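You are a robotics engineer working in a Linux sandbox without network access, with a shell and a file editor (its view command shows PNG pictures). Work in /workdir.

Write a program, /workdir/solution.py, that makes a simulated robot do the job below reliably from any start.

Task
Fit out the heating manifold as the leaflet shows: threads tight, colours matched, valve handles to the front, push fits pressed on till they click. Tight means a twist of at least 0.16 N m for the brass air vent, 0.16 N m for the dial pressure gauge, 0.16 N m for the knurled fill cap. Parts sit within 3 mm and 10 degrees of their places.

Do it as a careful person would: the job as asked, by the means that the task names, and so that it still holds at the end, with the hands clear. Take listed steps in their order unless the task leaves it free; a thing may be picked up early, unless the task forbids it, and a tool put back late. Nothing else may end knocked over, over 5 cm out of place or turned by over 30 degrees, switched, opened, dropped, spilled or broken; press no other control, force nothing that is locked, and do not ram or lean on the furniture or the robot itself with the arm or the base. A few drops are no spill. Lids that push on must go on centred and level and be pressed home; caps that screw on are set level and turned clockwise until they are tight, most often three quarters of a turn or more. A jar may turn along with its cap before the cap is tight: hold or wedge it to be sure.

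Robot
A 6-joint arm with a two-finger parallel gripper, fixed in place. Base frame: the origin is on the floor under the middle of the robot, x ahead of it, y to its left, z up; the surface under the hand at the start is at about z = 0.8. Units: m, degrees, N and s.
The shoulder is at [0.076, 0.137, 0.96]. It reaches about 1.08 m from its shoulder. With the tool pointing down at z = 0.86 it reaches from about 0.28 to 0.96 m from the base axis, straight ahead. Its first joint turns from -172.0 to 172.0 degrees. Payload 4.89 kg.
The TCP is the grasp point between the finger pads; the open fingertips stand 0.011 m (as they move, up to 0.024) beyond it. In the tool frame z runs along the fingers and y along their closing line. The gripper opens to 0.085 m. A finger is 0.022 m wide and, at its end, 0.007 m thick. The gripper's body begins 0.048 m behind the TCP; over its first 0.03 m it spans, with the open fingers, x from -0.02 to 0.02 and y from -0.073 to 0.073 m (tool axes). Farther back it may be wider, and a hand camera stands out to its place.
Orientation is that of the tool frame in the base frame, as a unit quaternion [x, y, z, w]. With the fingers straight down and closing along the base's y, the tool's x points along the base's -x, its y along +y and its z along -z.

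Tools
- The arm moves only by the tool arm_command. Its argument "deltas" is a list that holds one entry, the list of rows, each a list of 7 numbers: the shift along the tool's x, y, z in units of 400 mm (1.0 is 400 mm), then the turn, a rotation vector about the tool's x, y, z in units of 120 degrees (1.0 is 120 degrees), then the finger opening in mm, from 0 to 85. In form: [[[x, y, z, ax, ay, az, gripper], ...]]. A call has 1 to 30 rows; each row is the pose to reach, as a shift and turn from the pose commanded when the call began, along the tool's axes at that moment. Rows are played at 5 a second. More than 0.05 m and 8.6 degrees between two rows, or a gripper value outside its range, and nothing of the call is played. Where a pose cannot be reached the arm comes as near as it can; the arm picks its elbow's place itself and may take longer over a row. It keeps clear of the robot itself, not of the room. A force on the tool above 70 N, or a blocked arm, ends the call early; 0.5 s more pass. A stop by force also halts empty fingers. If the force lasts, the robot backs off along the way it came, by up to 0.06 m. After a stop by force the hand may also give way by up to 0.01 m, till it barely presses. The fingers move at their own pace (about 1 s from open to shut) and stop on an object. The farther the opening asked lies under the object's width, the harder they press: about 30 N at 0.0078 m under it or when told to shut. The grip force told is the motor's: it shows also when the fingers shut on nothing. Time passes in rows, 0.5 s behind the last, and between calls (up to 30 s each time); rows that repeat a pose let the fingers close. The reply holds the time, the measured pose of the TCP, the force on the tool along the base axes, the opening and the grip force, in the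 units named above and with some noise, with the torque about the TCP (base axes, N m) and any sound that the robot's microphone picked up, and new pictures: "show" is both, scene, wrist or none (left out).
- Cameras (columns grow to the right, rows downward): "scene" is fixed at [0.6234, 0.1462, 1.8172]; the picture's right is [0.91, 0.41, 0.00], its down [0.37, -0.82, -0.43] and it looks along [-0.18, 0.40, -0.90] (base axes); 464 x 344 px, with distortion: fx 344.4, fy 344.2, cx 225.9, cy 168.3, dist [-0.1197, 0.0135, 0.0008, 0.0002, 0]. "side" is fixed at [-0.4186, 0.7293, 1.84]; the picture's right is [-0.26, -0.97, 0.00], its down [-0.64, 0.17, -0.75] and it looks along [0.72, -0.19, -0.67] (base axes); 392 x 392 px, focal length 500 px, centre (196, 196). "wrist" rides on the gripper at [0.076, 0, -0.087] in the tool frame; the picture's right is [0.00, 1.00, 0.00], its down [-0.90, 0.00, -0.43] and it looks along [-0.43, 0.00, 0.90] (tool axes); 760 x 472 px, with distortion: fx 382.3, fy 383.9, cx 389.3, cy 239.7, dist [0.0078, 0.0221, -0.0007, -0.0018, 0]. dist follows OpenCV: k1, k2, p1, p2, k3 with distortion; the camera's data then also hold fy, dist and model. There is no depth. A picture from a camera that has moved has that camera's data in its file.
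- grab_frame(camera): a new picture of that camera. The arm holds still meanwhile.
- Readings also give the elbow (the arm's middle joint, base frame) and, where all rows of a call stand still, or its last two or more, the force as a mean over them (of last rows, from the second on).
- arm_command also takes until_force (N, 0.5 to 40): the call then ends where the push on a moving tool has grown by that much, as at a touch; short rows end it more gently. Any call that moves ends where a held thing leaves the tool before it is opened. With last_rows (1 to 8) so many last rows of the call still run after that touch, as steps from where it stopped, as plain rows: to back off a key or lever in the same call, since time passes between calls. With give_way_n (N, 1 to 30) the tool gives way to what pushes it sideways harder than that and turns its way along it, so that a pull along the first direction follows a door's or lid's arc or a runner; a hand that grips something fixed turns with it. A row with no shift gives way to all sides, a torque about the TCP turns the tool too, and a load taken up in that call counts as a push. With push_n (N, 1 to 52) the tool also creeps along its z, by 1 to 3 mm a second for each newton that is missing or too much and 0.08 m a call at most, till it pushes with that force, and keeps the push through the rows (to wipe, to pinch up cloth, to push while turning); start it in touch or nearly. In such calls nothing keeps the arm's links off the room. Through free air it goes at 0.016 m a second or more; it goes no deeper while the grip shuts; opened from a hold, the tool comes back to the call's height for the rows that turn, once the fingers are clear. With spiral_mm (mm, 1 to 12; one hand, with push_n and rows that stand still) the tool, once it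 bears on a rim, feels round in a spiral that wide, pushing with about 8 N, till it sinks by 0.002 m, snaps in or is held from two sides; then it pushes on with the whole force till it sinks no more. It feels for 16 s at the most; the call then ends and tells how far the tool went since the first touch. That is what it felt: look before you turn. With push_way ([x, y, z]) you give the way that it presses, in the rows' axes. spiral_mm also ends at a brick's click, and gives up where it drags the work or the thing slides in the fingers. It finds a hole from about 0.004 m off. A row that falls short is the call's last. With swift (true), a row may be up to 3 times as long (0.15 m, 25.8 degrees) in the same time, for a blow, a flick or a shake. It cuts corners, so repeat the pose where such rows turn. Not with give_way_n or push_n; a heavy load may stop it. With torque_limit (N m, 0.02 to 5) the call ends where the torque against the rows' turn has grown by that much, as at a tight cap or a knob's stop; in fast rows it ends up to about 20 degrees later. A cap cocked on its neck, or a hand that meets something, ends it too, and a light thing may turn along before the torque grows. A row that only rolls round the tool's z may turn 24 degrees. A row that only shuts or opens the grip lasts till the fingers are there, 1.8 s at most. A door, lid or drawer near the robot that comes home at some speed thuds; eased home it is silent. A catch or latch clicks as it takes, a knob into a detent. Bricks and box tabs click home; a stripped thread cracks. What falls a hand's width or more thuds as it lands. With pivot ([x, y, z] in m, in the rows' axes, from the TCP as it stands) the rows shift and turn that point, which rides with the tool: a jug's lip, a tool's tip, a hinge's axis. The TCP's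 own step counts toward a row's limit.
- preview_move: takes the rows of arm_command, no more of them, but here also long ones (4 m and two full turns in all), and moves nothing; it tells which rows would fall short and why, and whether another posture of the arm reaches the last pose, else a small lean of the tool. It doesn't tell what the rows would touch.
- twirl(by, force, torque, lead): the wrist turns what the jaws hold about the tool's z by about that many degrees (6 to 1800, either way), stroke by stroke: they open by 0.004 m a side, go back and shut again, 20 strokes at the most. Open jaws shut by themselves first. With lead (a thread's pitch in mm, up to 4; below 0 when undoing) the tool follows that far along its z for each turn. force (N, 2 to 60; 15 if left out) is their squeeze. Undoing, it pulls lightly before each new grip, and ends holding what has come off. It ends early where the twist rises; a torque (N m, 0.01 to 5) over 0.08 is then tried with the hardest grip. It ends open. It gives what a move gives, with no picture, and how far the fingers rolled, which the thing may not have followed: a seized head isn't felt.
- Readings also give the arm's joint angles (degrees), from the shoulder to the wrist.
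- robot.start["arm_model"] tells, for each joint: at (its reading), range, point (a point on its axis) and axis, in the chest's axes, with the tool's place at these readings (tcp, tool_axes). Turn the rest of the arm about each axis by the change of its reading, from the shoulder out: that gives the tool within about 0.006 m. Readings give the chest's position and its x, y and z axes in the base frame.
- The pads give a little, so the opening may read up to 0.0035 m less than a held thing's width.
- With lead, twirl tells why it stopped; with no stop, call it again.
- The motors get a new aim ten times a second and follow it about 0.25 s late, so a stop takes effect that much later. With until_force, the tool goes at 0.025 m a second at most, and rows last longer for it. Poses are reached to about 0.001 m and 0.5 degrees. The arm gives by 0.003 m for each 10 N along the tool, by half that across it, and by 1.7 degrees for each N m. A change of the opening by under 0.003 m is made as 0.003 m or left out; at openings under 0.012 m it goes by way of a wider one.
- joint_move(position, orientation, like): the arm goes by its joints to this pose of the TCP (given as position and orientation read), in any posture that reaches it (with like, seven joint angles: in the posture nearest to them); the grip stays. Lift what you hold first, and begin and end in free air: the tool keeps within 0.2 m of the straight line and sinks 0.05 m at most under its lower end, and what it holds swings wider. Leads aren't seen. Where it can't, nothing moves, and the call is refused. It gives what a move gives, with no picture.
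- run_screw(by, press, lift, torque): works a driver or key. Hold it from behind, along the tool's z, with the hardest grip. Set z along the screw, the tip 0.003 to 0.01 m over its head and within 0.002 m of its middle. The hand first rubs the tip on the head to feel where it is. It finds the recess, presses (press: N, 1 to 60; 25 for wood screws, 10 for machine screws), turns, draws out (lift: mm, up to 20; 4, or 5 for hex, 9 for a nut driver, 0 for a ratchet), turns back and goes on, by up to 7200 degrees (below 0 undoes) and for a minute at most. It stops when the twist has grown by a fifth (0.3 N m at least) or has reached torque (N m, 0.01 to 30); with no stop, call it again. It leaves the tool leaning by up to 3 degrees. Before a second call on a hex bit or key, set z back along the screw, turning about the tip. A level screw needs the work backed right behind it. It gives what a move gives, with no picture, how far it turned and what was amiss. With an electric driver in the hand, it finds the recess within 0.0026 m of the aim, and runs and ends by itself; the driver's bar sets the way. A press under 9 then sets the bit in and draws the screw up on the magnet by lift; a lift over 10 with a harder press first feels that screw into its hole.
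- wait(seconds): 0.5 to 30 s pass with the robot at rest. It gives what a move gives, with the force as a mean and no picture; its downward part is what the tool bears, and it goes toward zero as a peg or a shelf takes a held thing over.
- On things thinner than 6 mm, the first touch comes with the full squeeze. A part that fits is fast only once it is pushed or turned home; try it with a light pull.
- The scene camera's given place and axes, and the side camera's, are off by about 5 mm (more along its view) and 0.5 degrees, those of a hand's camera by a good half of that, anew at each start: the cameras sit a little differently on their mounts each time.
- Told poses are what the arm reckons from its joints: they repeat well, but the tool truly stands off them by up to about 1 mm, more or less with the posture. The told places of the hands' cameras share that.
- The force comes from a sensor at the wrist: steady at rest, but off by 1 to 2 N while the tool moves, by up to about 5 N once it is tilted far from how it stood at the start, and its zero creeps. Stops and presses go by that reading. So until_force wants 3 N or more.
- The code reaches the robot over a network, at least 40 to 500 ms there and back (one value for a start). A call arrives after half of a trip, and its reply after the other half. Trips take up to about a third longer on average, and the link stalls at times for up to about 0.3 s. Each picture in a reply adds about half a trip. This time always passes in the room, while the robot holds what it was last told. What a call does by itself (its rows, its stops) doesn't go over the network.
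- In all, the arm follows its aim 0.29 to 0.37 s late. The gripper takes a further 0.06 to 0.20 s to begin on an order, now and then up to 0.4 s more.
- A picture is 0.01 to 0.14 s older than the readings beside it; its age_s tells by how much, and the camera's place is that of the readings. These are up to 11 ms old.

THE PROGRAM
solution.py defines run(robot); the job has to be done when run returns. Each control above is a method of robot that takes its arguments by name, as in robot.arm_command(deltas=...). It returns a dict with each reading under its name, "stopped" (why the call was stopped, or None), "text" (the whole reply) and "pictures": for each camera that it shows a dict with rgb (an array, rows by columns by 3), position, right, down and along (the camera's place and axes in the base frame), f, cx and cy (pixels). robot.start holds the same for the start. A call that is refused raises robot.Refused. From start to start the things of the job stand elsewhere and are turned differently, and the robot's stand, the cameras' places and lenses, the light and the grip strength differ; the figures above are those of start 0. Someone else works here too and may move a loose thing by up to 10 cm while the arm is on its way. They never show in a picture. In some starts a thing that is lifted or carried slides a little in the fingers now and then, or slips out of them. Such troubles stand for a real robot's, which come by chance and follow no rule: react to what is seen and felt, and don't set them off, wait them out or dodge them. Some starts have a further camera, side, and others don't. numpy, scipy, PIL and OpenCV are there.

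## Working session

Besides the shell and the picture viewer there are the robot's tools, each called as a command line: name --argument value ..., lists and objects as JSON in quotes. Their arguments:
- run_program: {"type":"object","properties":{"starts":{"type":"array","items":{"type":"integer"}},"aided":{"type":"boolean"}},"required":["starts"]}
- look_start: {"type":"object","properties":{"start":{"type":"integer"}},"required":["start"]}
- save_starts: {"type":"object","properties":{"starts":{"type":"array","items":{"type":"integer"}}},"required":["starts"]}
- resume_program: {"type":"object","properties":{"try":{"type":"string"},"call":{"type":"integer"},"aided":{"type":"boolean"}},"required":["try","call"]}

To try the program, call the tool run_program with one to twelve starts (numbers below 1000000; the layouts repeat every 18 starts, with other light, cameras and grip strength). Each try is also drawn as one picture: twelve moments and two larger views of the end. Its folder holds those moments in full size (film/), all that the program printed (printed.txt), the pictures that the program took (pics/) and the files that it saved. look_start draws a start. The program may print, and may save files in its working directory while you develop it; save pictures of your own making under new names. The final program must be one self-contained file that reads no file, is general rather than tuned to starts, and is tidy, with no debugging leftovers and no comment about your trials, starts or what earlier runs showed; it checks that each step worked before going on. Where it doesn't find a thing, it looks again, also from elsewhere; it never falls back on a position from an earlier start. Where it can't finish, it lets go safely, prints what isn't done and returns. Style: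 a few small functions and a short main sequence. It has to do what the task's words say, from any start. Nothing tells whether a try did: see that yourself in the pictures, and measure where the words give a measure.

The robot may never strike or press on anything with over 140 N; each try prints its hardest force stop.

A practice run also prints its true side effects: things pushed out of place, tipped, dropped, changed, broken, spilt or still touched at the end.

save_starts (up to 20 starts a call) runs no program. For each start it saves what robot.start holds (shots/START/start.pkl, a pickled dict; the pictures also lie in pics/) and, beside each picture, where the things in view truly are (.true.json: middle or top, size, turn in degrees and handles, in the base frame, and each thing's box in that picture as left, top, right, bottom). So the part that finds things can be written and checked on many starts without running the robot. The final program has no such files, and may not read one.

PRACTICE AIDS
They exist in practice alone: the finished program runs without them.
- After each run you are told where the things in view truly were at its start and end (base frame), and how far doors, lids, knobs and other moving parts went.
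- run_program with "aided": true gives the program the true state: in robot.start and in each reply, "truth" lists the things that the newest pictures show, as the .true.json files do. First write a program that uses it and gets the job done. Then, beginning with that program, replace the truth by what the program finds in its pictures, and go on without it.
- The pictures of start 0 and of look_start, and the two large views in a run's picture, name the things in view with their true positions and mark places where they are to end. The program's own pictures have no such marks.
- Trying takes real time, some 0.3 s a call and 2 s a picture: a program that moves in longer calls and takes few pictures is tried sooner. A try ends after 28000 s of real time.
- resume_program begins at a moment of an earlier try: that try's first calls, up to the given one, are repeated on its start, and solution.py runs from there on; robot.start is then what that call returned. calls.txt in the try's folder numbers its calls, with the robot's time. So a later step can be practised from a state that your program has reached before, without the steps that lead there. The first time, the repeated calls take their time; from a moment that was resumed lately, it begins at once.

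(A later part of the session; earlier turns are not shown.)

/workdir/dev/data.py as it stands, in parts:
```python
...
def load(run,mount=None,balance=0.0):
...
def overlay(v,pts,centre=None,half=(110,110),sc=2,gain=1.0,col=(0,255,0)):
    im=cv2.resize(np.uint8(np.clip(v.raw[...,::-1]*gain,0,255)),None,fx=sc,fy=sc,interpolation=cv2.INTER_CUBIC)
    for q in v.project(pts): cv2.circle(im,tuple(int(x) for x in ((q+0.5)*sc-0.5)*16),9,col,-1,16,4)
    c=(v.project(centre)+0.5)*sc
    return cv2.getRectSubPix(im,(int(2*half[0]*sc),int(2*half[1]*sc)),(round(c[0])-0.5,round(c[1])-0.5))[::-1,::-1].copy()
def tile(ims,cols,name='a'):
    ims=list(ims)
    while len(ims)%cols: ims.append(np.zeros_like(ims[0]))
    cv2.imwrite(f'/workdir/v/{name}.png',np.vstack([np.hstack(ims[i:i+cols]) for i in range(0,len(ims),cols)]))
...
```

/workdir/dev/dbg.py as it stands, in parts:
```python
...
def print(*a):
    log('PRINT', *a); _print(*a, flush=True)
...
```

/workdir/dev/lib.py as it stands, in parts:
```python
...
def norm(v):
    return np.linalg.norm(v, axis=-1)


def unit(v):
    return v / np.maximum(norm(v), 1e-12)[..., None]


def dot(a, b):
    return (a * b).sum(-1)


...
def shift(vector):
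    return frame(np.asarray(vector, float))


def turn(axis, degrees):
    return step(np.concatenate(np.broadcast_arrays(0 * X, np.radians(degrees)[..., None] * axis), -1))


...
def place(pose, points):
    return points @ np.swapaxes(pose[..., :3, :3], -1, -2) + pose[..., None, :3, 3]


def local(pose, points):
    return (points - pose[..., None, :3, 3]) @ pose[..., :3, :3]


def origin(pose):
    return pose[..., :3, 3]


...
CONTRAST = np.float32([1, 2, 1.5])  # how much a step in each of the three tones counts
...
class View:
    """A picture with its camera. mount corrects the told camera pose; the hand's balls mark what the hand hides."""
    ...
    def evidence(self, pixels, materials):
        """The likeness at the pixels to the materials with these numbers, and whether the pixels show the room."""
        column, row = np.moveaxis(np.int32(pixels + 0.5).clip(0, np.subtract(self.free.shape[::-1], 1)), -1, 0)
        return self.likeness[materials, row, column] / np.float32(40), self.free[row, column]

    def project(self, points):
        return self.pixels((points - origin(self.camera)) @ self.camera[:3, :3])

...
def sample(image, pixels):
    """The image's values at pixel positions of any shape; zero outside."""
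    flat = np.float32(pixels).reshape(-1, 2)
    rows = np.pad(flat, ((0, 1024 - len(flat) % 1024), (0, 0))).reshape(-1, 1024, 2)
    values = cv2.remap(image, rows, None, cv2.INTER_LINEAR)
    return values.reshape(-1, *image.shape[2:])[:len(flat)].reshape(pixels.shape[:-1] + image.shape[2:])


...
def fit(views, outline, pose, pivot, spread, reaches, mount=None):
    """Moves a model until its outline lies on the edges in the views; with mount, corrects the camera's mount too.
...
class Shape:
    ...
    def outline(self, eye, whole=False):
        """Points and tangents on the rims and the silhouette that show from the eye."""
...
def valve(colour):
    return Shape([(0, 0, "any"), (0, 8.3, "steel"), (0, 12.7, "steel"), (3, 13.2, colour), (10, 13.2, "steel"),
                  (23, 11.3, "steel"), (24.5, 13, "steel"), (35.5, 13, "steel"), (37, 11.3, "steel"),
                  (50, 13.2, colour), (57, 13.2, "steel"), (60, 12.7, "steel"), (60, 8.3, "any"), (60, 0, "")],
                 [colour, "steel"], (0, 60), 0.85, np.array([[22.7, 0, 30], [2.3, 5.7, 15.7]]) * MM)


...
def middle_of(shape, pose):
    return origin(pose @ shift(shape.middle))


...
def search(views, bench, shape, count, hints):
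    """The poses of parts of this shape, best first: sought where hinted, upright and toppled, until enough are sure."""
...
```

```bash
cd /workdir; grep -E "search cap|PRINT cap|cap on .* mid" runs/014_start12/log.txt | cut -c1-200 | head -30; n=$(grep -n "PRINT cap" runs/014_start12/log.txt | head -1 | cut -d: -f1); sed -n "$((n-8)),$((n+1))p" runs/014_start12/log.txt | cut -c1-200; for s in 4 7 13; do grep -B7 -E "PRINT.*(not where|did not get)" runs/014_start$s/log.txt | cut -c1-180; done
```

```text
  75.4       search cap on the red tail [(1.85, [361, -131]), (1.82, [181, -82]), (1.73, [32, -218]), (0.97, [198, 141]), (0.96, [-197, 152])]
  75.4       cap on the red tail mid [ 361.9 -131.9   -3.3] axis [1.0, 0.05, -0.01] | off truth [-0.6 -0.4  0.8] tilt 90/90 yaw 48.0
  75.4       cap on the blue tail mid [181.1 -82.2   8.4] axis [-0.01, -0.04, 1.0] | off truth [-0.1 -0.5  2.5] tilt 2/0 yaw -104.0
  75.4       cap on the yellow tail mid [  32.1 -218.6   -2.1] axis [-0.01, 0.02, 1.0] | off truth [-0.7  0.4  1.1] tilt 1/0 yaw 39.0
1447.5 PRINT cap on the red tail: it is not where it was seen
1515.5       search cap on the red tail [(1.77, [182, -81]), (1.75, [32, -220]), (1.62, [362, -131]), (0.93, [198, 143]), (0.92, [457, -5])]
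1515.5       cap on the red tail mid [182.  -81.7   6.9] axis [-0.01, -0.01, 1.0] | off truth [0.1 0.1 1.2] tilt 1/0 yaw -104.0
1515.5       cap on the blue tail mid [  32.6 -220.4   -1.4] axis [0.08, 0.09, 0.99] | off truth [-1.1 -1.   1.8] tilt 7/0 yaw 39.0
1515.5       cap on the yellow tail mid [ 362.8 -131.8   -3. ] axis [1.0, 0.06, -0.02] | off truth [-0.6 -0.3  1.3] tilt 91/90 yaw 48.0
1673.7 PRINT cap on the yellow tail: it is not where it was seen
1763.8       search cap on the red tail [(1.79, [34, -218]), (1.45, [363, -131]), (1.09, [198, 146]), (0.92, [105, 146])]
1763.8       cap on the blue tail mid [  34.3 -218.5   -1.2] axis [-0.03, -0.0, 1.0] | off truth [0.3 0.  2. ] tilt 2/0 yaw 39.0
1763.8       cap on the yellow tail mid [ 363.  -131.    -3.1] axis [1.0, 0.05, -0.02] | off truth [-0.6 -0.6  1.1] tilt 91/90 yaw 48.0
1823.1 PRINT cap on the yellow tail: it is not where it was seen
1912.2       search cap on the red tail [(1.79, [34, -218]), (1.31, [362, -131]), (1.02, [198, 146]), (0.92, [93, 146])]
1912.2       cap on the blue tail mid [  34.2 -218.2   -2. ] axis [-0.03, -0.02, 1.0] | off truth [0.2 0.4 1.2] tilt 2/0 yaw 39.0
1912.2       cap on the yellow tail mid [ 362.9 -131.2   -2.6] axis [1.0, 0.06, -0.02] | off truth [-0.7 -0.7  1.6] tilt 91/90 yaw 48.0
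1967.8 PRINT cap on the yellow tail: it is not where it was seen
2059.8       search cap on the red tail [(1.79, [33, -218]), (1.06, [363, -130]), (1.02, [197, 145]), (0.93, [460, 0])]
2059.8       cap on the blue tail mid [  34.  -218.4   -1.8] axis [-0.02, -0.01, 1.0] | off truth [-0.   0.1  1.4] tilt 1/0 yaw 39.0
2059.8 PRINT cap on the yellow tail: it was not found
2166.5       search cap on the red tail [(1.79, [34, -218]), (1.03, [198, 146]), (1.03, [362, -130]), (0.96, [458, -1])]
2166.5       cap on the blue tail mid [  34.1 -218.3   -1.6] axis [-0.02, -0.02, 1.0] | off truth [0.1 0.2 1.7] tilt 2/0 yaw 39.0
2166.5 PRINT cap on the yellow tail: it was not found
2278.9       search cap on the red tail [(1.76, [34, -218]), (1.05, [362, -131]), (1.03, [197, 146]), (0.95, [458, -2])]
2278.9       cap on the blue tail mid [  34.3 -218.5   -1.5] axis [-0.07, -0.01, 1.0] | off truth [0.2 0.  1.7] tilt 4/0 yaw 39.0
2278.9 PRINT cap on the yellow tail: it was not found
2386.3       search cap on the red tail [(1.77, [34, -218]), (1.14, [198, 144]), (1.04, [362, -130]), (0.96, [133, 145])]
2386.3       cap on the blue tail mid [  34.  -218.3   -2.1] axis [-0.03, -0.01, 1.0] | off truth [-0.   0.2  1.2] tilt 2/0 yaw 39.0
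2386.3       cap on the yellow tail mid [198.8 144.4  -0.8] axis [0.02, 0.91, 0.42] | off truth [-164.8  274.8    3.4] tilt 65/90 yaw 48.0
1421.1       VERIFY yellow valve 1.11 [ 0.   0.3  0.6 -0.9  0.4 -1.9]  off truth [ 1.2 -0.2  1.3] tilt 1/0 yaw -58.0
1421.1 #486 inspect cap on the red tail cpu 240
1431.5       settle 2 10 1.25
1431.5       settle 2 6 1.27
1431.5       settle 2 1 1.29
1447.5       settle 5 10 1.07
1447.5       settle 5 6 1.03
1447.5       settle 5 1 1.04
1447.5 PRINT cap on the red tail: it is not where it was seen
1447.5 #496 free_hand cap on the red tail cpu 243
1107.2 #338 verify red valve cpu 180
1116.4       settle 2 2 1.14
1116.4       VERIFY red valve 1.14 [-0.2  0.4  0.3 -0.1 -1.1  0.7]  off truth [ 0.  -0.1  1.2] tilt 1/0 yaw -45.0
1116.4 #342 inspect cap on the blue tail cpu 180
1126.7       settle 2 10 0.07
1126.7       settle 2 6 0.09
1126.7       settle 2 1 0.09
1126.7 PRINT cap on the blue tail: it is not where it was seen
 221.3 #82 screw_tight air vent cpu 121
 221.3 PRINT air vent: row 19 steps farther than a row can; nothing moved
 221.3 #82 free_hand air vent cpu 121
 223.5 #83 inspect air vent cpu 121
 235.6       settle 2 10 0.25
 235.6       settle 2 6 0.26
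 235.6       settle 2 1 0.26
 235.6 PRINT air vent: it is not where it was seen
 132.6       mid [-184.4  -91.6   10. ] axis [1.0, 0.05, 0.0] | off truth [-0.1 -1.8 -0.1] tilt 90/90 yaw -42.0
 132.6 #58 plan air vent cpu 119
 132.6       lean 105 tip at [-2.4  1.4 21.7] to_port False tool axis at goal [0.27, -0.18, -0.95]
 132.6 #58 pick air vent cpu 136
 161.6       settle 1 1 1.19
 161.6       settle 6 1 1.17
 165.7     #63 {'until_force': 4} tcp [-202.9  -88.5   29.8] roll -79 force=[0.9, 0.2, 1.0] gripper=0.0404
 170.6 PRINT air vent: the fingers did not get hold of it
```

```bash
cd /workdir; n=$(grep -n "PRINT air vent: row" runs/014_start7/log.txt | head -1 | cut -d: -f1); sed -n "$((n-16)),$((n+40))p" runs/014_start7/log.txt | cut -c1-200 | grep -v -E "(valve|tail|cap|gauge)"; cd dev; cat > t14.py <<'E'
from data import *
ims=[]
V=load('014_start5'); v=[v for v in V if v.tag=='pick' and v.meta['part']=='red valve'][0]; ims.append(v.raw[::-1,::-1,::-1])
V=load('014_start7'); v=[v for v in V if v.tag=='inspect' and v.meta['time']>223][0]; ims.append(v.raw[::-1,::-1,::-1])
V=load('014_start12'); ims+=[v.raw[::-1,::-1,::-1] for v in V if v.tag=='inspect' and 1421<v.meta['time']<1448][:4]
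tile([cv2.resize(i,None,fx=.9,fy=.9) for i in ims],2)
E
OMP_NUM_THREADS=1 python3 t14.py
```

```text
 168.8     #69 {'push_n': 8} foot [-145.    -0.1   63.8] roll 13 force=[-0.1, 0.5, 7.5] gripper=0.0312
 185.8     #70 {'push_n': 8, 'spiral_mm': 4} foot [-144.8    1.5   62.3] roll 14 force=[-0.9, -2.5, 4.8] gripper=0.0307 the too=[0.0011, 0.001, -0.0014]
 187.4 #71 check_hold air vent cpu 121
 188.5       change [-0.   0.4  1.3 -0.3  0.1  0. ] width 30.7
 188.5       before mid [-145.5    0.9  124.5] axis [-0.0, -0.0, 1.0] | off truth [ 4.8  3.6 -1.4] tilt 0/7 yaw 40.0
 188.5       after  mid [-145.8    1.4  125.9] axis [-0.01, 0.0, 1.0] | off truth [ 4.5  4.1 -0.1] tilt 0/7 yaw 40.0
 192.1     #74 {'until_force': 5} foot [-145.6   -0.2   63.8] roll 13 stopped=row 6: F force=[0.1, 0.0, 1.3] gripper=0.0307
 193.9     #75 {'push_n': 8} foot [-145.5   -0.3   63.7] roll 13 force=[0.2, 0.0, 7.3] gripper=0.0307
 211.1     #76 {'push_n': 8, 'spiral_mm': 4} foot [-146.1    2.5   62.7] roll 14 force=[-1.1, -1.1, 7.9] gripper=0.03 the too=[0.001, 0.0015, -0.0007]
 212.8 #77 check_hold air vent cpu 121
 213.9       change [ 0.9  0.  -6.1 -0.  -1.4  0. ] width 30.0
 213.9       before mid [-145.2    0.6  125.1] axis [-0.0, 0.0, 1.0] | off truth [6.4 4.7 0.1] tilt 0/5 yaw 40.0
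 213.9       after  mid [-145.1    0.7  119. ] axis [-0.03, -0.01, 1.0] | off truth [ 6.6  4.8 -5.9] tilt 2/5 yaw 40.0
 218.0     #80 {'until_force': 5} foot [-144.9   -0.2   56.7] roll 12 stopped=row 8: F force=[-0.7, 0.0, 0.9] gripper=0.03
 218.0 #80 let_go air vent cpu 121
 221.3 #82 screw_tight air vent cpu 121
 221.3 PRINT air vent: row 19 steps farther than a row can; nothing moved
 221.3 #82 free_hand air vent cpu 121
 223.5 #83 inspect air vent cpu 121
 235.6       settle 2 10 0.25
 235.6       settle 2 6 0.26
 235.6       settle 2 1 0.26
 235.6 PRINT air vent: it is not where it was seen
 235.6 #88 free_hand air vent cpu 122
 238.4 #89 survey  cpu 122
 308.4       search air vent [(0.97, [-44, 119]), (0.56, [-46, -165]), (0.52, [-51, 105])]
 308.4       air vent mid [-44.5 119.6  -0.8] axis [-1.0, 0.01, -0.02] | off truth [ 1.8  1.3 -0.7] tilt 91/90 yaw -135.0
 308.4 #138 inspect air vent cpu 156
 351.2       settle 2 10 1.22
 351.2       settle 2 6 1.21
 351.2       settle 2 1 1.21
 367.6       settle 5 10 1.09
 367.6       settle 5 6 1.08
 367.6       settle 5 1 1.09
 367.6       mid [-46.1 119.7   1.3] axis [-1.0, 0.01, 0.02] | off truth [0.2 1.4 1.3] tilt 89/90 yaw -135.0
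 367.6 #149 plan air vent cpu 159
 367.6       lean 90 tip at [-2.8  0.  57. ] to_port False tool axis at goal [0.02, -0.15, -0.99]
```

View /workdir/v/a.png

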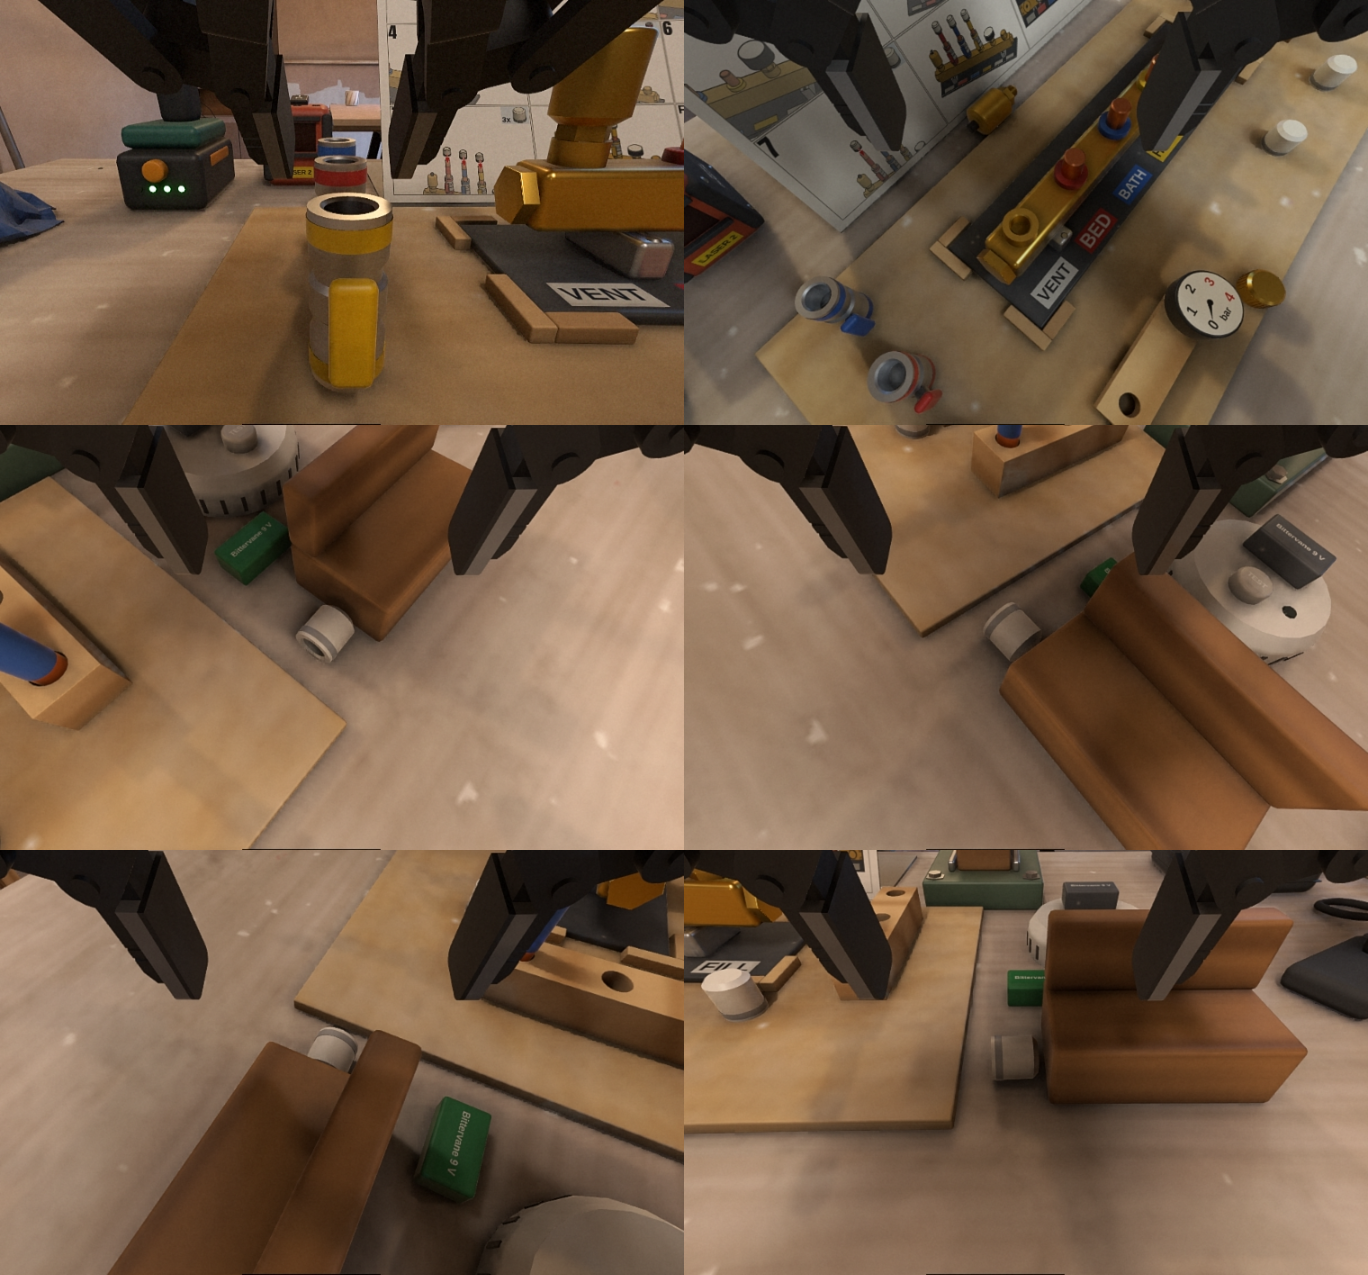

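```bash
cd /workdir; sed -n '27,62p' runs/014_start7/log.txt | cut -c1-200 | grep -v settle; echo; sed -n '100,175p' runs/014_start7/log.txt | cut -c1-200 | grep -v settle;  cd dev; cat > t14.py <<'E'
from data import *
V=load('014_start7'); I=[v for v in V if v.tag in('pick','check_hold') and v.meta['time']<223]
tile([cv2.resize(v.raw[::-1,::-1,::-1][:330,200:560],None,fx=1.2,fy=1.2) for v in I],4)
E
OMP_NUM_THREADS=1 python3 t14.py
```

```text
 140.7       mid [-166.7  -77.6    9.8] axis [-0.95, -0.32, 0.02] | off truth [0.5 1.4 0.8] tilt 89/90 yaw 65.0
 140.7 #58 plan air vent cpu 118
 140.7       lean 75 tip at [-2.8  0.  36.3] to_port True tool axis at goal [-0.84, -0.48, -0.26]
 140.7 #58 pick air vent cpu 120
 153.8     #62 {'until_force': 4} tcp [-173.1  -85.4   29.8] roll 79 force=[0.7, 0.5, 0.2] gripper=0.0408
 157.5       width 31.7 grip 33
 157.5 #64 set_in air vent cpu 120
 162.2 #65 check_hold air vent cpu 121
 163.3       change [ 0.2  0.1  1.2 -0.2 -0.4 -0. ] width 31.2
 163.3       before mid [-144.6   -0.3  126.5] axis [-0.0, -0.0, 1.0] | off truth [ 2.9  2.4 -0.4] tilt 0/1 yaw 39.0
 163.3       after  mid [-144.7   -0.1  127.7] axis [-0.01, -0.0, 1.0] | off truth [2.7 2.6 0.8] tilt 1/1 yaw 39.0
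 167.0     #68 {'until_force': 5} foot [-145.1   -0.1   63.9] roll 13 stopped=row 6: F force=[-0.8, 0.0, 1.1] gripper=0.0312
 168.8     #69 {'push_n': 8} foot [-145.    -0.1   63.8] roll 13 force=[-0.1, 0.5, 7.5] gripper=0.0312
 185.8     #70 {'push_n': 8, 'spiral_mm': 4} foot [-144.8    1.5   62.3] roll 14 force=[-0.9, -2.5, 4.8] gripper=0.0307 the too=[0.0011, 0.001, -0.0014]
 187.4 #71 check_hold air vent cpu 121
 188.5       change [-0.   0.4  1.3 -0.3  0.1  0. ] width 30.7
 188.5       before mid [-145.5    0.9  124.5] axis [-0.0, -0.0, 1.0] | off truth [ 4.8  3.6 -1.4] tilt 0/7 yaw 40.0
 188.5       after  mid [-145.8    1.4  125.9] axis [-0.01, 0.0, 1.0] | off truth [ 4.5  4.1 -0.1] tilt 0/7 yaw 40.0
 192.1     #74 {'until_force': 5} foot [-145.6   -0.2   63.8] roll 13 stopped=row 6: F force=[0.1, 0.0, 1.3] gripper=0.0307
 193.9     #75 {'push_n': 8} foot [-145.5   -0.3   63.7] roll 13 force=[0.2, 0.0, 7.3] gripper=0.0307
 211.1     #76 {'push_n': 8, 'spiral_mm': 4} foot [-146.1    2.5   62.7] roll 14 force=[-1.1, -1.1, 7.9] gripper=0.03 the too=[0.001, 0.0015, -0.0007]
 212.8 #77 check_hold air vent cpu 121
 213.9       change [ 0.9  0.  -6.1 -0.  -1.4  0. ] width 30.0
 213.9       before mid [-145.2    0.6  125.1] axis [-0.0, 0.0, 1.0] | off truth [6.4 4.7 0.1] tilt 0/5 yaw 40.0
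 213.9       after  mid [-145.1    0.7  119. ] axis [-0.03, -0.01, 1.0] | off truth [ 6.6  4.8 -5.9] tilt 2/5 yaw 40.0
 218.0     #80 {'until_force': 5} foot [-144.9   -0.2   56.7] roll 12 stopped=row 8: F force=[-0.7, 0.0, 0.9] gripper=0.03
 218.0 #80 let_go air vent cpu 121
 221.3 #82 screw_tight air vent cpu 121
 221.3 PRINT air vent: row 19 steps farther than a row can; nothing moved

 367.6       mid [-46.1 119.7   1.3] axis [-1.0, 0.01, 0.02] | off truth [0.2 1.4 1.3] tilt 89/90 yaw -135.0
 367.6 #149 plan air vent cpu 159
 367.6       lean 90 tip at [-2.8  0.  57. ] to_port False tool axis at goal [0.02, -0.15, -0.99]
 367.6 #149 pick air vent cpu 173
 398.2     #154 {'until_force': 4} tcp [-69.4 116.2  22.8] roll -95 force=[0.4, -1.0, -0.2] gripper=0.0408
 401.9       width 31.2 grip 33
 401.9 #156 lay_down air vent cpu 173
 410.4 #158 check_hold air vent cpu 173
 411.4       change [ 0.1 -0.6  0.  -0.1 -0.2 -0. ] width 31.2
 411.4       before mid [  19.4 -115.4   39.2] axis [1.0, -0.01, 0.02] | off truth [-0.8  1.   1.3] tilt 89/91 yaw 44.0
 411.4       after  mid [  19.5 -114.9   39. ] axis [1.0, -0.01, 0.02] | off truth [-0.7  1.6  1.1] tilt 89/91 yaw 44.0
 415.9     #160 {'until_force': 4} foot [ -14.  -114.7    9.4] roll 73 stopped=row 17: F force=[0.4, -0.5, -0.3] gripper=0.0312
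 415.9 #160 let_go air vent cpu 173
 419.0 #162 inspect air vent cpu 173
 445.5       mid [  19.3 -117.     9.9] axis [1.0, -0.02, -0.0] | off truth [-0.9  0.9  1. ] tilt 90/90 yaw 44.0
 445.5 #173 plan air vent cpu 176
 445.5       lean 45 tip at [-1.3 -5.  27.8] to_port True tool axis at goal [0.18, 0.68, -0.71]
 445.5 #173 pick air vent cpu 178
 459.6     #177 {'until_force': 4} tcp [  30.3 -117.7   21.4] roll 46 force=[0.4, -1.7, -1.6] gripper=0.0413
 463.3       width 31.7 grip 36
 463.3 #179 set_in air vent cpu 179
 468.8 #180 check_hold air vent cpu 179
 469.9       change [ 0.3  0.1  0.2  0.7 -0.2 -0. ] width 31.7
 469.9       before mid [-144.7   -0.1  126.8] axis [0.0, 0.0, 1.0] | off truth [-0.8 -0.9 -0.1] tilt 0/0 yaw 126.0
 469.9       after  mid [-144.8    0.2  127. ] axis [0.01, 0.01, 1.0] | off truth [-0.9 -0.6  0.1] tilt 1/0 yaw 126.0
 473.6     #183 {'until_force': 5} foot [-145.5   -0.5   61.5] roll 15 stopped=row 7: F force=[0.0, -1.1, 0.3] gripper=0.0317
 475.5     #184 {'push_n': 8} foot [-145.8   -0.6   60.8] roll 15 force=[-2.0, -2.1, 6.6] gripper=0.0317
 480.9     #185 {'push_n': 8, 'spiral_mm': 4} foot [-146.3   -1.4   57.8] roll 15 stopped=row 2: it sank and bears again, or is held from two sides force=[1.5, 0.4, 1.3] gripper=0.0317 the too=[-0.000
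 480.9 #185 let_go air vent cpu 179
 484.1 #187 screw_tight air vent cpu 179
 491.2     #189 {'until_force': 4} tcp [-145.2    0.8  120.8] roll -60 force=[0.4, -0.9, -0.6] gripper=0.0408
 535.4     #190 {'twirl': 1} tcp [-145.5   -0.8  119. ] roll 121 force=[0.9, -0.9, -0.8] gripper=0.0475 fingers=720.0 strokes=5
 595.9     #191 {'twirl': 1} tcp [-145.6   -0.6  116.4] roll 58 stopped=the twist at the wrist rose to the torque asked for force=[0.7, -0.9, -0.9] gripper=0.0475 fingers=669.0 strokes=6
 597.6 #192 verify air vent cpu 179
 608.1       VERIFY air vent 1.37 [-0.4  0.4 -0.7  0.5 -0.1 -0. ]  off truth [ 0.3  0.4 -0.6] tilt 1/0 yaw 131.0
 608.1 #197 inspect pressure gauge cpu 180
 616.3       mid [ -99.7 -124.2   18.8] axis [-0.0, -0.0, 1.0] | off truth [0.5 0.9 1.9] tilt 0/0 yaw -45.0
 616.3 #201 plan pressure gauge cpu 181
 616.3       lean 0 tip at [ 0.   0.  25.6] to_port True tool axis at goal [-0.0, -0.0, -1.0]
 616.3 #201 pick pressure gauge cpu 184
 631.7     #205 {'until_force': 4} tcp [ -99.7 -124.6   46.6] roll 66 force=[0.6, -0.8, -0.5] gripper=0.0523
 635.4       width 43.7 grip 33
 635.4 #207 set_in pressure gauge cpu 184
 639.1 #208 check_hold pressure gauge cpu 184
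 640.1       change [ 0.2 -0.4 -0.6 -0.2  0.1 -0. ] width 43.7
 640.1       before mid [ 86.2   0.4 115.7] axis [-0.01, -0.0, 1.0] | off truth [-0.   1.   1.8] tilt 0/0 yaw 25.0
 640.1       after  mid [ 86.    0.7 115.1] axis [-0.01, -0.01, 1.0] | off truth [-0.3  1.2  1.2] tilt 1/0 yaw 25.0
 644.0     #211 {'until_force': 5} foot [86.7  0.8 59.4] roll -20 stopped=row 7: F force=[0.9, -0.7, 0.5] gripper=0.0437
 644.0 #211 let_go pressure gauge cpu 184
 647.3 #213 screw_tight pressure gauge cpu 184
 652.0     #215 {'until_force': 4} tcp [ 86.9   0.2 110. ] roll -50 force=[0.6, -0.9, -0.7] gripper=0.0533
 696.1     #216 {'twirl': 1} tcp [ 86.5   0.4 108.1] roll 130 force=[0.4, -1.2, -1.1] gripper=0.0643 fingers=720.0 strokes=5
 760.5     #217 {'twirl': 1} tcp [ 86.8  -0.  105.1] roll 67 stopped=the twist at the wrist rose to the torque asked for force=[0.4, -0.8, -1.0] gripper=0.0641 fingers=673.0 strokes=6
 762.0 #218 verify pressure gauge cpu 184
 773.3       VERIFY pressure gauge 1.20 [-0.1  0.1  0.4  0.3 -0.4  0. ]  off truth [0.3 0.3 1. ] tilt 0/0 yaw 29.0
 773.3 #223 inspect fill cap cpu 185
```

View /workdir/v/a.png

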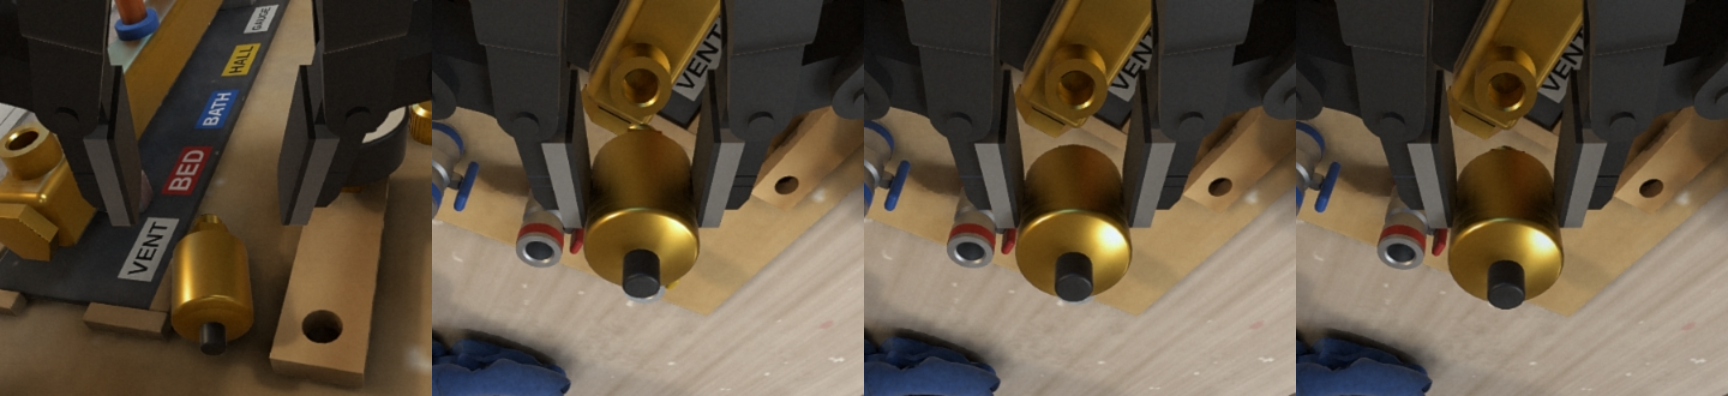

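```bash
cd /workdir; cat > dev/stat.py <<'E'
import re,sys,glob
def summarize(f):
    out=[];cur=None;step=''
    for l in open(f):
        m=re.match(r'\s*([\d.]+) #\d+ (\w+) (.*?) ?cpu',l)
        if m:
            step=m.group(2)
            if step=='set_in': cur=[m.group(3)[:14].replace('cap on the ','c-')]; out.append(cur)
            elif cur is not None and step in('let_go','press_home','screw_tight'): cur.append({'let_go':'|','press_home':'P','screw_tight':'S'}[step])
            elif step in ('inspect','survey','free_hand'): cur=None
            continue
        if cur is None: continue
        m=re.search(r"#\d+ (\{.*?\}) (foot|tcp) \[(.*?)\]",l)
        if m and "'until_force': 8" not in l and not (step=='screw_tight' and 'until' in l):
            z=float(m.group(3).split()[2]); k='sp' if 'spiral' in l else 'pu' if 'push_n' in l else 'tw' if 'twirl' in l else ''
            r=re.search(r'fingers=([-\d.]+)',l)
            cur.append(k+(r.group(1)[:-2] if r else '%.1f'%z)+('F' if 'F ' in l else '')+('*' if 'snap' in l else ''))
        m=re.search(r'VERIFY (.*?) ([\d.]+) \[(.*?)\].*yaw (.*)',l)
        if m: cur.append('V%s y%s'%(m.group(3).split()[2],m.group(4)[:-2]) if 'valve' in m.group(1) else 'V'+m.group(3).split()[2])
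    return out
if __name__=='__main__':
    rows=[(c[0],f.split('/')[1][4:],' '.join(c[1:])) for f in sys.argv[1:] for c in summarize(f)]
    key=lambda r:(('cap on' in r[0] or r[0].startswith('c-'))*5+('tail' in r[0] and not r[0].startswith('c-'))*4+('valve' in r[0])*3+('fill' in r[0])*2+('gauge' in r[0]))
    for r in sorted(rows,key=key): print('%-12s %-8s %s'%(r[0][:12],r[1][5:],r[2][:120]))
E
python3 dev/stat.py runs/014_start{3,4,5,7,9,14}/log.txt
```

```text
air vent     3        56.0 | S tw720 tw665 V-0.6
air vent     4        57.7F | S tw720 tw669 V-0.6
air vent     5        59.2F | S tw720 tw663 V-0.2
air vent     7        63.9F pu63.8 sp62.3 63.8F pu63.7 sp62.7 56.7F | S
air vent     7        61.5F pu60.8 sp57.8 | S tw720 tw669 V-0.7
air vent     9        58.3F | S tw720 tw664 V-0.5
air vent     14       61.9F pu61.9 sp57.2 | S tw720 tw666 V-0.2
pressure gau 3        58.5F | S tw720 tw720 tw18 V0.6
pressure gau 4        60.3F pu60.3 | S tw720 tw670 V0.5
pressure gau 5        59.8F | S tw720 tw668 V0.7
pressure gau 7        59.4F | S tw720 tw673 V0.4
pressure gau 9        59.2F | S tw720 tw668 V0.7
pressure gau 14       62.1F pu59.6 | S tw720 tw664 V0.8
fill cap     3        62.9F | S tw720 tw340 V-0.1
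fill cap     4        68.2F pu63.2 | S tw720 tw351 V0.5
fill cap     5        139.3
fill cap     5        62.0F | S tw720 tw339 V0.
fill cap     7        62.9F | S tw720 tw354 V-0.2
fill cap     9        62.9F | S tw720 tw355 V-0.5
fill cap     14       65.7F pu61.0 | S tw720 tw342 V-0.
red valve    3        76.2F pu76.1 sp62.7 | P 140.0F* V0.4 y-33
blue valve   3        71.0F pu66.7 | P 140.0F* V0.6 y-43
yellow valve 3        71.0F pu67.7 | P 140.1F* V0.9 y-34
red valve    4        71.6F pu69.3 | P 140.7F* V0.2 y-45
blue valve   4        69.7F pu67.7 | P 140.9F* V1. y-42
yellow valve 4        80.5F pu76.3 sp71.0 71.9F pu66.9 | P 140.6F* V0.7 y-27
blue valve   5        70.1F pu70.1 sp64.1 | P 141.2F* V0.4 y-46
yellow valve 5        70.9F pu67.9 | P 141.1F* V0.6 y-47
red valve    7        69.2F pu63.9 | P 141.1F* V0.4 y-45
blue valve   7        72.4F pu67.9 | P 141.0F* V0.4 y-45
yellow valve 7        71.6F pu66.2 | P 140.9F* V0.4 y-54
red valve    9        70.6F pu67.4 | P 140.8F* V0.5 y-45
blue valve   9        71.6F pu71.1 sp64.8 | P 140.9F* V0.7 y-44
yellow valve 9        70.7F pu70.3 sp64.3 | P 140.9F* V0.8 y-33
red valve    14       76.3F pu71.5 sp64.8 | P 140.9F* V0.9 y-45
blue valve   14       71.8F pu71.3 sp65.3 | P 141.0F* V0.9 y-44
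yellow valve 14       71.8F pu71.3 sp65.0 | P 140.9F* V1. y-43
red tail     3        117.0F pu103.5 | P 210.2F* V-0.2 V0.5 y-33
blue tail    3        114.2F pu104.2 | P 210.2F* V-0.5 V0.6 y-43
yellow tail  3        100.6F pu100.4 | P 210.3F* V2.1 V0.8 y-34
red tail     4        99.6F | P 210.6F* V0.9 V0.7 y-45
blue tail    4        99.3F | P 210.9F* V0.3 V0.9 y-42
yellow tail  4        114.5F pu105.9 | P 210.6F* V-0.8 V0.4 y-27
blue tail    5        115.7F pu98.7 | P 211.6F* V0.6 V0.3 y-46
yellow tail  5        114.6F pu99.0 | P 211.6F* V-0.4 V0.5 y-47
red tail     7        97.6F | P 210.9F* V0.6 V0.6 y-45
blue tail    7        99.7F | P 210.9F* V0.5 V-0. y-45
yellow tail  7        99.8F | P 211.0F* V-0.9 V0.2 y-54
red tail     9        99.3F | P 210.8F* V0.8 V0.5 y-45
blue tail    9        114.9F pu114.8 sp96.4 | P 210.9F* V0.6 V0.3 y-44
yellow tail  9        115.1F pu110.5 sp96.3 | P 210.9F* V-0.5 V0.4 y-39
red tail     14       117.2F pu108.2 sp97.5 | P 211.0F* V1.4 V0.7 y-49 106.2
blue tail    14       98.8F | P 211.1F* V1.1 V0.6 y-44
yellow tail  14       116.5F pu100.3 | P 211.4F* V-0.4 V0.4 y-43
c-red        3        170.2F | P 216.4F* V0.4 V0.3 y-33 103.7
c-blu        3        186.8F pu170.2 | P 216.3F* V0.7 V-0.2 y-43
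c-yel        3        170.0F | 200.5* P 217.5F V1.6 V-0. y-34 104.1
c-red        4        168.5F | P 217.1F* V1. V0.3 y-45
c-blu        4        171.3F pu171.0 | P 216.9F* V1. V0.2 y-42
c-yel        4        169.3F | P 216.8F* V1.2 V0.6 y-27 103.5
c-blu        5        167.8 | P 217.8F* V0.5 V0.5 y-46
c-yel        5        169.6F | P 217.3F* V0.9 V0.8 y-47
c-red        7        170.0F | P 217.4F* V0.5 V0.1 y-45
c-blu        7        170.0F | 200.5* P 218.6F V2.2 V0.6 y-45
c-yel        7        170.4F | P 217.2F* V0.6 V0.7 y-54 103.9
c-red        9        169.6F | P 217.0F* V1.2 V0.3 y-45
c-blu        9        169.7F | P 217.1F* V1.2 V0.3 y-44
c-yel        9        168.5F | P 216.9F* V0.8 V0.1 y-39
c-red        14       168.9F | P 217.5F* V1.2 V0.6 y-48 103.5
c-blu        14       183.5F pu178.1 | P 217.4F* V1. V0.6 y-44
c-yel        14       188.1F pu187.9 sp169.0 | P 217.3F* V1.1 V0. y-44
```

```bash
cd /workdir/dev; cat > valves.py <<'E'
from data import *
import copy
# groups of views of a valve, with the pose fitted at the true twist
out=[]
for run in ['014_start%d'%i for i in (3,4,5,7,9,12,13,14)]:
    V=load(run); groups=[]
    for v in V:
        m=v.meta
        if v.tag in('inspect','verify') and m['part'] and 'valve' in m['part']:
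            if groups and groups[-1][-1].tag==v.tag and groups[-1][-1].meta['part']==m['part'] and last is groups[-1][-1] and len(groups[-1])<(2 if v.tag=='verify' else 5): groups[-1].append(v)
            else: groups.append([v])
        last=v
    seen={}
    for g in groups:
        part=g[0].meta['part']; col=part.split()[0]
        T=[t for v in g for t in v.meta['truth'] if t['name']==col+' push fit valve']
        if not T or T[0]['tilt']>5: continue
        k=(part,g[0].tag); seen[k]=seen.get(k,0)+1
        if seen[k]>3: continue
        t=T[0]; shape=valve(col)
        pose=shift(t['centre'])@turn(Z,t['yaw']-90)@shift([-0.006,0,-0.03])
        pose=fit(g,shape.outline,pose,pose@shift(shape.middle),[.003,.003,.003,.03,.03,0],(4,3,2,2))[0]
        out.append(dict(run=run,tag=g[0].tag,col=col,files=[v.file for v in g],pose=pose,yaw=t['yaw'],metas=[v.meta for v in g]))
pickle.dump(out,open('valves.pkl','wb')); print(len(out))
E
OMP_NUM_THREADS=1 python3 valves.py; cat >> data.py <<'E'
def view_of(f,m):
    p=json.load(open(f[:-4]+'.json')); p['rgb']=cv2.imread(f)[...,::-1].copy()
    v=View(p,m['mount'],m['balance'],m['tool'],m['opening']); v.raw=p['rgb']; v.meta=m; v.file=f; return v
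E
cat > t15.py <<'E'
from data import *
D=pickle.load(open('valves.pkl','rb')); ims=[]
for d in [d for d in D if d['run']=='014_start4' and d['col']=='yellow'][:2]+[d for d in D if d['run']=='014_start12' and d['col']=='red'][:2]+[d for d in D if d['run']=='014_start9' and d['col']=='blue'][:2]:
    s=valve(d['col'])
    for f,m in list(zip(d['files'],d['metas']))[:2]:
        v=view_of(f,m); pts=s.outline(local(d['pose'],origin(v.camera)[None])[0])[0]
        ims.append(overlay(v,place(d['pose'],pts),middle_of(s,d['pose']@shift(.008*X)),(48,48),4,gain=min(2,110/v.raw.mean())))
tile(ims,4)
E
OMP_NUM_THREADS=1 python3 t15.py
```

```text
87
```

View /workdir/v/a.png

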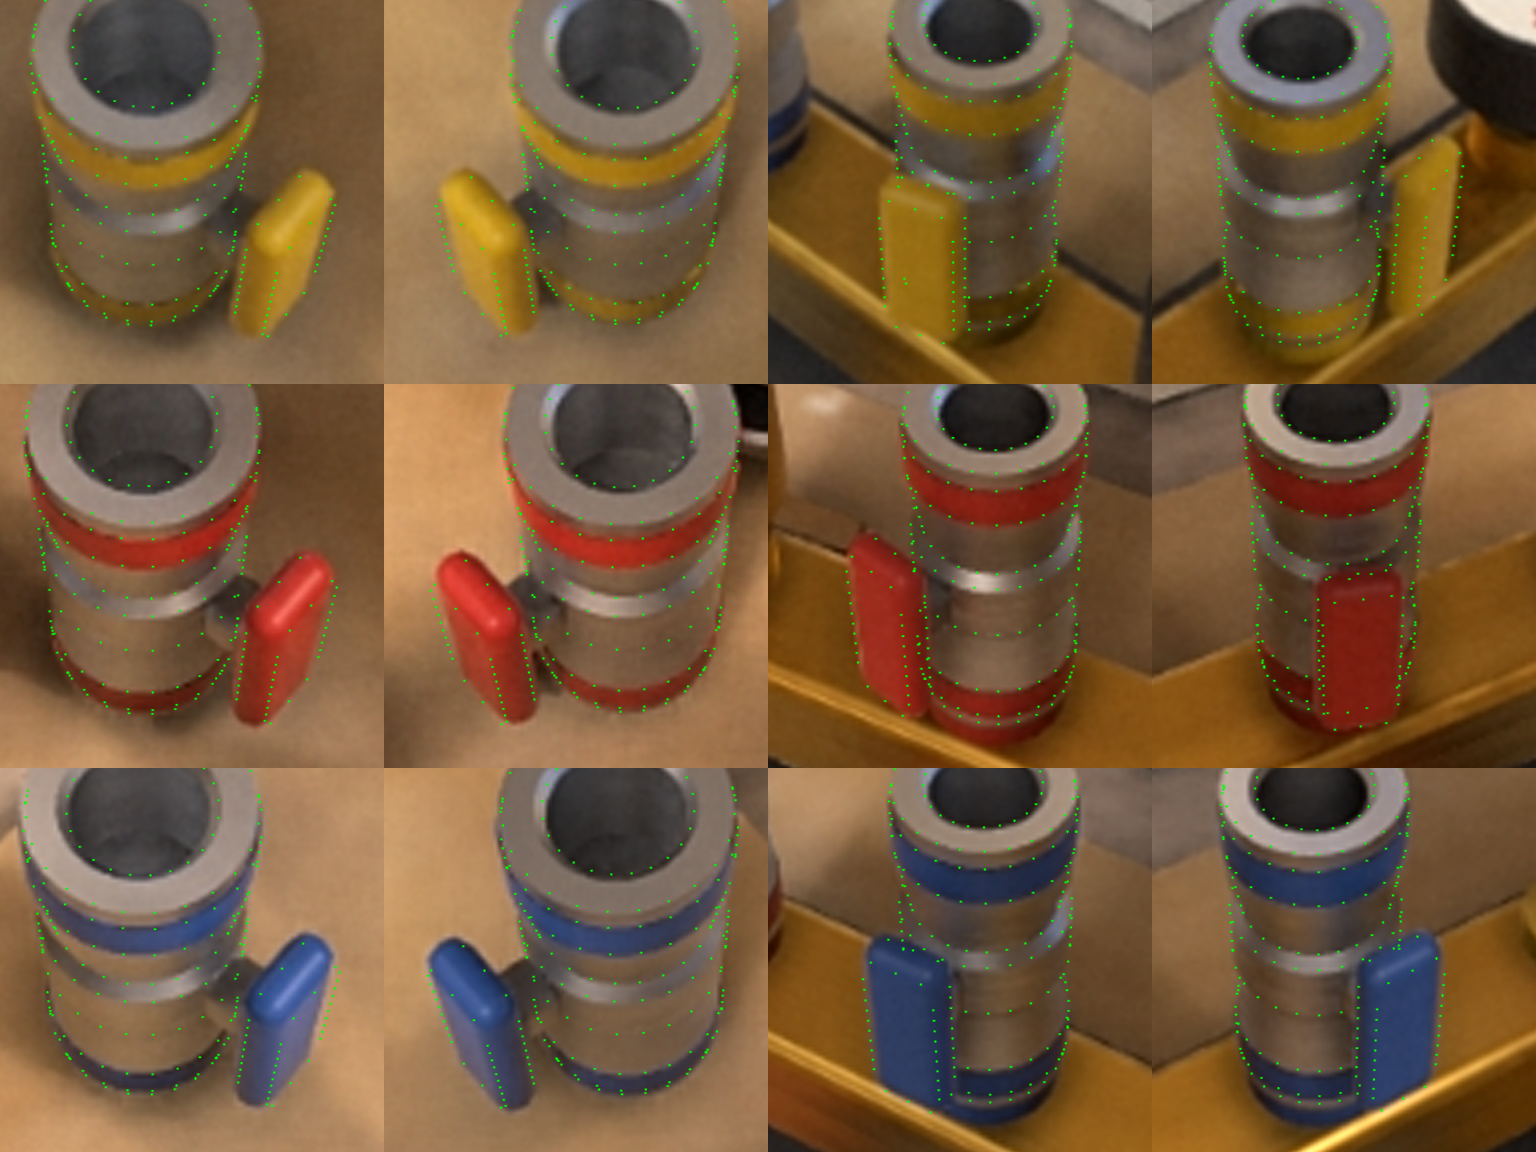

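```bash
cd /workdir/dev; cat > t16.py <<'E'
from data import *
def handle_scores(views, shape, poses, P):
    middle, half = shape.handle
    line, sides, total = middle + np.outer(np.linspace(-0.8, 0.8, 9), half[2] * Z), np.array([1, -1])[:, None, None, None], 0
    for view in views:
        sight = unit(local(poses, origin(view.camera)[None]) - line)
        across = unit(np.cross(sight, Z)) * sides
        edges = line + np.sign(across) * (P['w'] - half[0]) * Y + half[0] * across
        shown = (norm((edges + sight * np.maximum(-dot(edges[..., :2], sight[..., :2]) / norm(sight[..., :2]) ** 2, 0)[..., None])[..., :2]) > shape.radius) 
        inner, outer = (view.project(place(poses, edges + k * P['d'] * across)) for k in (-1, 1))
        likeness, free = view.evidence(view.project(place(poses, edges - P['c']*across)), shape.telling[0])
        contrast = norm((sample(view.tones, inner) - sample(view.tones, outer)) * CONTRAST)
        total = total + (shown * free * P['f'](contrast, likeness)).mean((0, -1))
    return total / len(views)
D=pickle.load(open('valves.pkl','rb'))
for d in D: d['views']=[view_of(f,m) for f,m in list(zip(d['files'],d['metas']))[:2]]
A=np.arange(-180,180,1.0)
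F={'sqrt':lambda c,l:np.sqrt(c)*np.clip(l+1,0,2)/2,'sat':lambda c,l:c/(c+.3)*np.clip(l+1,0,2)/2,'sat1':lambda c,l:c/(c+.15)*np.clip(l+1,0,2)/2,'add':lambda c,l:c/(c+.3)+.15*l,'sat3':lambda c,l:c/(c+.3)*np.clip(l+1,0,4)/4}
for name in F:
  for dd in (.6e-3,1e-3):
    P=dict(w=6e-3,d=dd,c=1.5e-3,f=F[name]); R=[]
    for d in D:
        s=handle_scores(d['views'],valve(d['col']),d['pose']@turn(Z,A),P); b=A[np.argmax(s)]
        R.append((b,s.max(),s[abs(A)>8].max()/s[abs(A)<=8].max()))
    R=np.array(R); y=np.array([d['col']=='yellow' for d in D])
    print(name,dd,'err rms %.1f max %.0f'%(R[:,0].std(),abs(R[:,0]).max()),'min score %.2f'%R[:,1].min(),'worst ratios',np.sort(R[:,2])[-5:],[(d['run'][9:],d['tag'],d['col'],r[0]) for d,r in zip(D,R) if abs(r[0])>3][:5])
E
OMP_NUM_THREADS=1 python3 t16.py
```

```text
sqrt 0.0006 err rms 1.7 max 12 min score 0.48 worst ratios [0.805 0.808 0.811 0.975 1.026] [('3', 'inspect', 'blue', np.float64(-7.0)), ('3', 'inspect', 'yellow', np.float64(-12.0))]
sqrt 0.001 err rms 1.5 max 11 min score 0.62 worst ratios [0.795 0.824 0.825 0.974 1.029] [('3', 'inspect', 'blue', np.float64(-7.0)), ('3', 'inspect', 'yellow', np.float64(-11.0))]
sat 0.0006 err rms 1.7 max 12 min score 0.42 worst ratios [0.806 0.809 0.829 0.962 1.033] [('3', 'inspect', 'blue', np.float64(-7.0)), ('3', 'inspect', 'yellow', np.float64(-12.0))]
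sat 0.001 err rms 1.5 max 11 min score 0.54 worst ratios [0.844 0.845 0.847 0.96  1.031] [('3', 'inspect', 'blue', np.float64(-6.0)), ('3', 'inspect', 'yellow', np.float64(-11.0))]
sat1 0.0006 err rms 1.7 max 12 min score 0.57 worst ratios [0.844 0.847 0.876 0.963 1.041] [('3', 'inspect', 'blue', np.float64(-7.0)), ('3', 'inspect', 'yellow', np.float64(-12.0))]
sat1 0.001 err rms 1.5 max 11 min score 0.68 worst ratios [0.882 0.884 0.897 0.966 1.012] [('3', 'inspect', 'blue', np.float64(-6.0)), ('3', 'inspect', 'yellow', np.float64(-11.0))]
add 0.0006 err rms 1.5 max 10 min score 0.75 worst ratios [0.832 0.844 0.855 0.967 1.007] [('3', 'inspect', 'blue', np.float64(-7.0)), ('3', 'inspect', 'yellow', np.float64(-10.0))]
add 0.001 err rms 1.5 max 10 min score 0.88 worst ratios [0.861 0.862 0.864 0.962 1.003] [('3', 'inspect', 'blue', np.float64(-6.0)), ('3', 'inspect', 'yellow', np.float64(-10.0))]
sat3 0.0006 err rms 1.5 max 10 min score 0.34 worst ratios [0.769 0.775 0.787 0.94  1.006] [('3', 'inspect', 'blue', np.float64(-6.0)), ('3', 'inspect', 'yellow', np.float64(-10.0))]
sat3 0.001 err rms 1.5 max 10 min score 0.44 worst ratios [0.801 0.801 0.817 0.933 1.004] [('3', 'inspect', 'blue', np.float64(-6.0)), ('3', 'inspect', 'yellow', np.float64(-10.0))]
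```

```bash
cd /workdir/dev; cat > t15.py <<'E'
from data import *
D=pickle.load(open('valves.pkl','rb')); ims=[]
for d in [d for d in D if d['run']=='014_start3' and d['tag']=='inspect']:
    s=valve(d['col']); print(d['col'],d['yaw'],len(d['files']),[[t['yaw'] for t in m['truth'] if t['name']==d['col']+' push fit valve'] for m in d['metas']])
    for f,m in list(zip(d['files'],d['metas']))[:2]:
        v=view_of(f,m); pts=s.outline(local(d['pose'],origin(v.camera)[None])[0])[0]
        ims.append(overlay(v,place(d['pose'],pts),middle_of(s,d['pose']@shift(.008*X)),(48,48),3,gain=min(2,110/v.raw.mean())))
tile(ims,4)
E
OMP_NUM_THREADS=1 python3 t15.py
```

```text
blue -45.0 2 [[-45.0], [-45.0]]
yellow -45.0 2 [[-45.0], [-45.0]]
```

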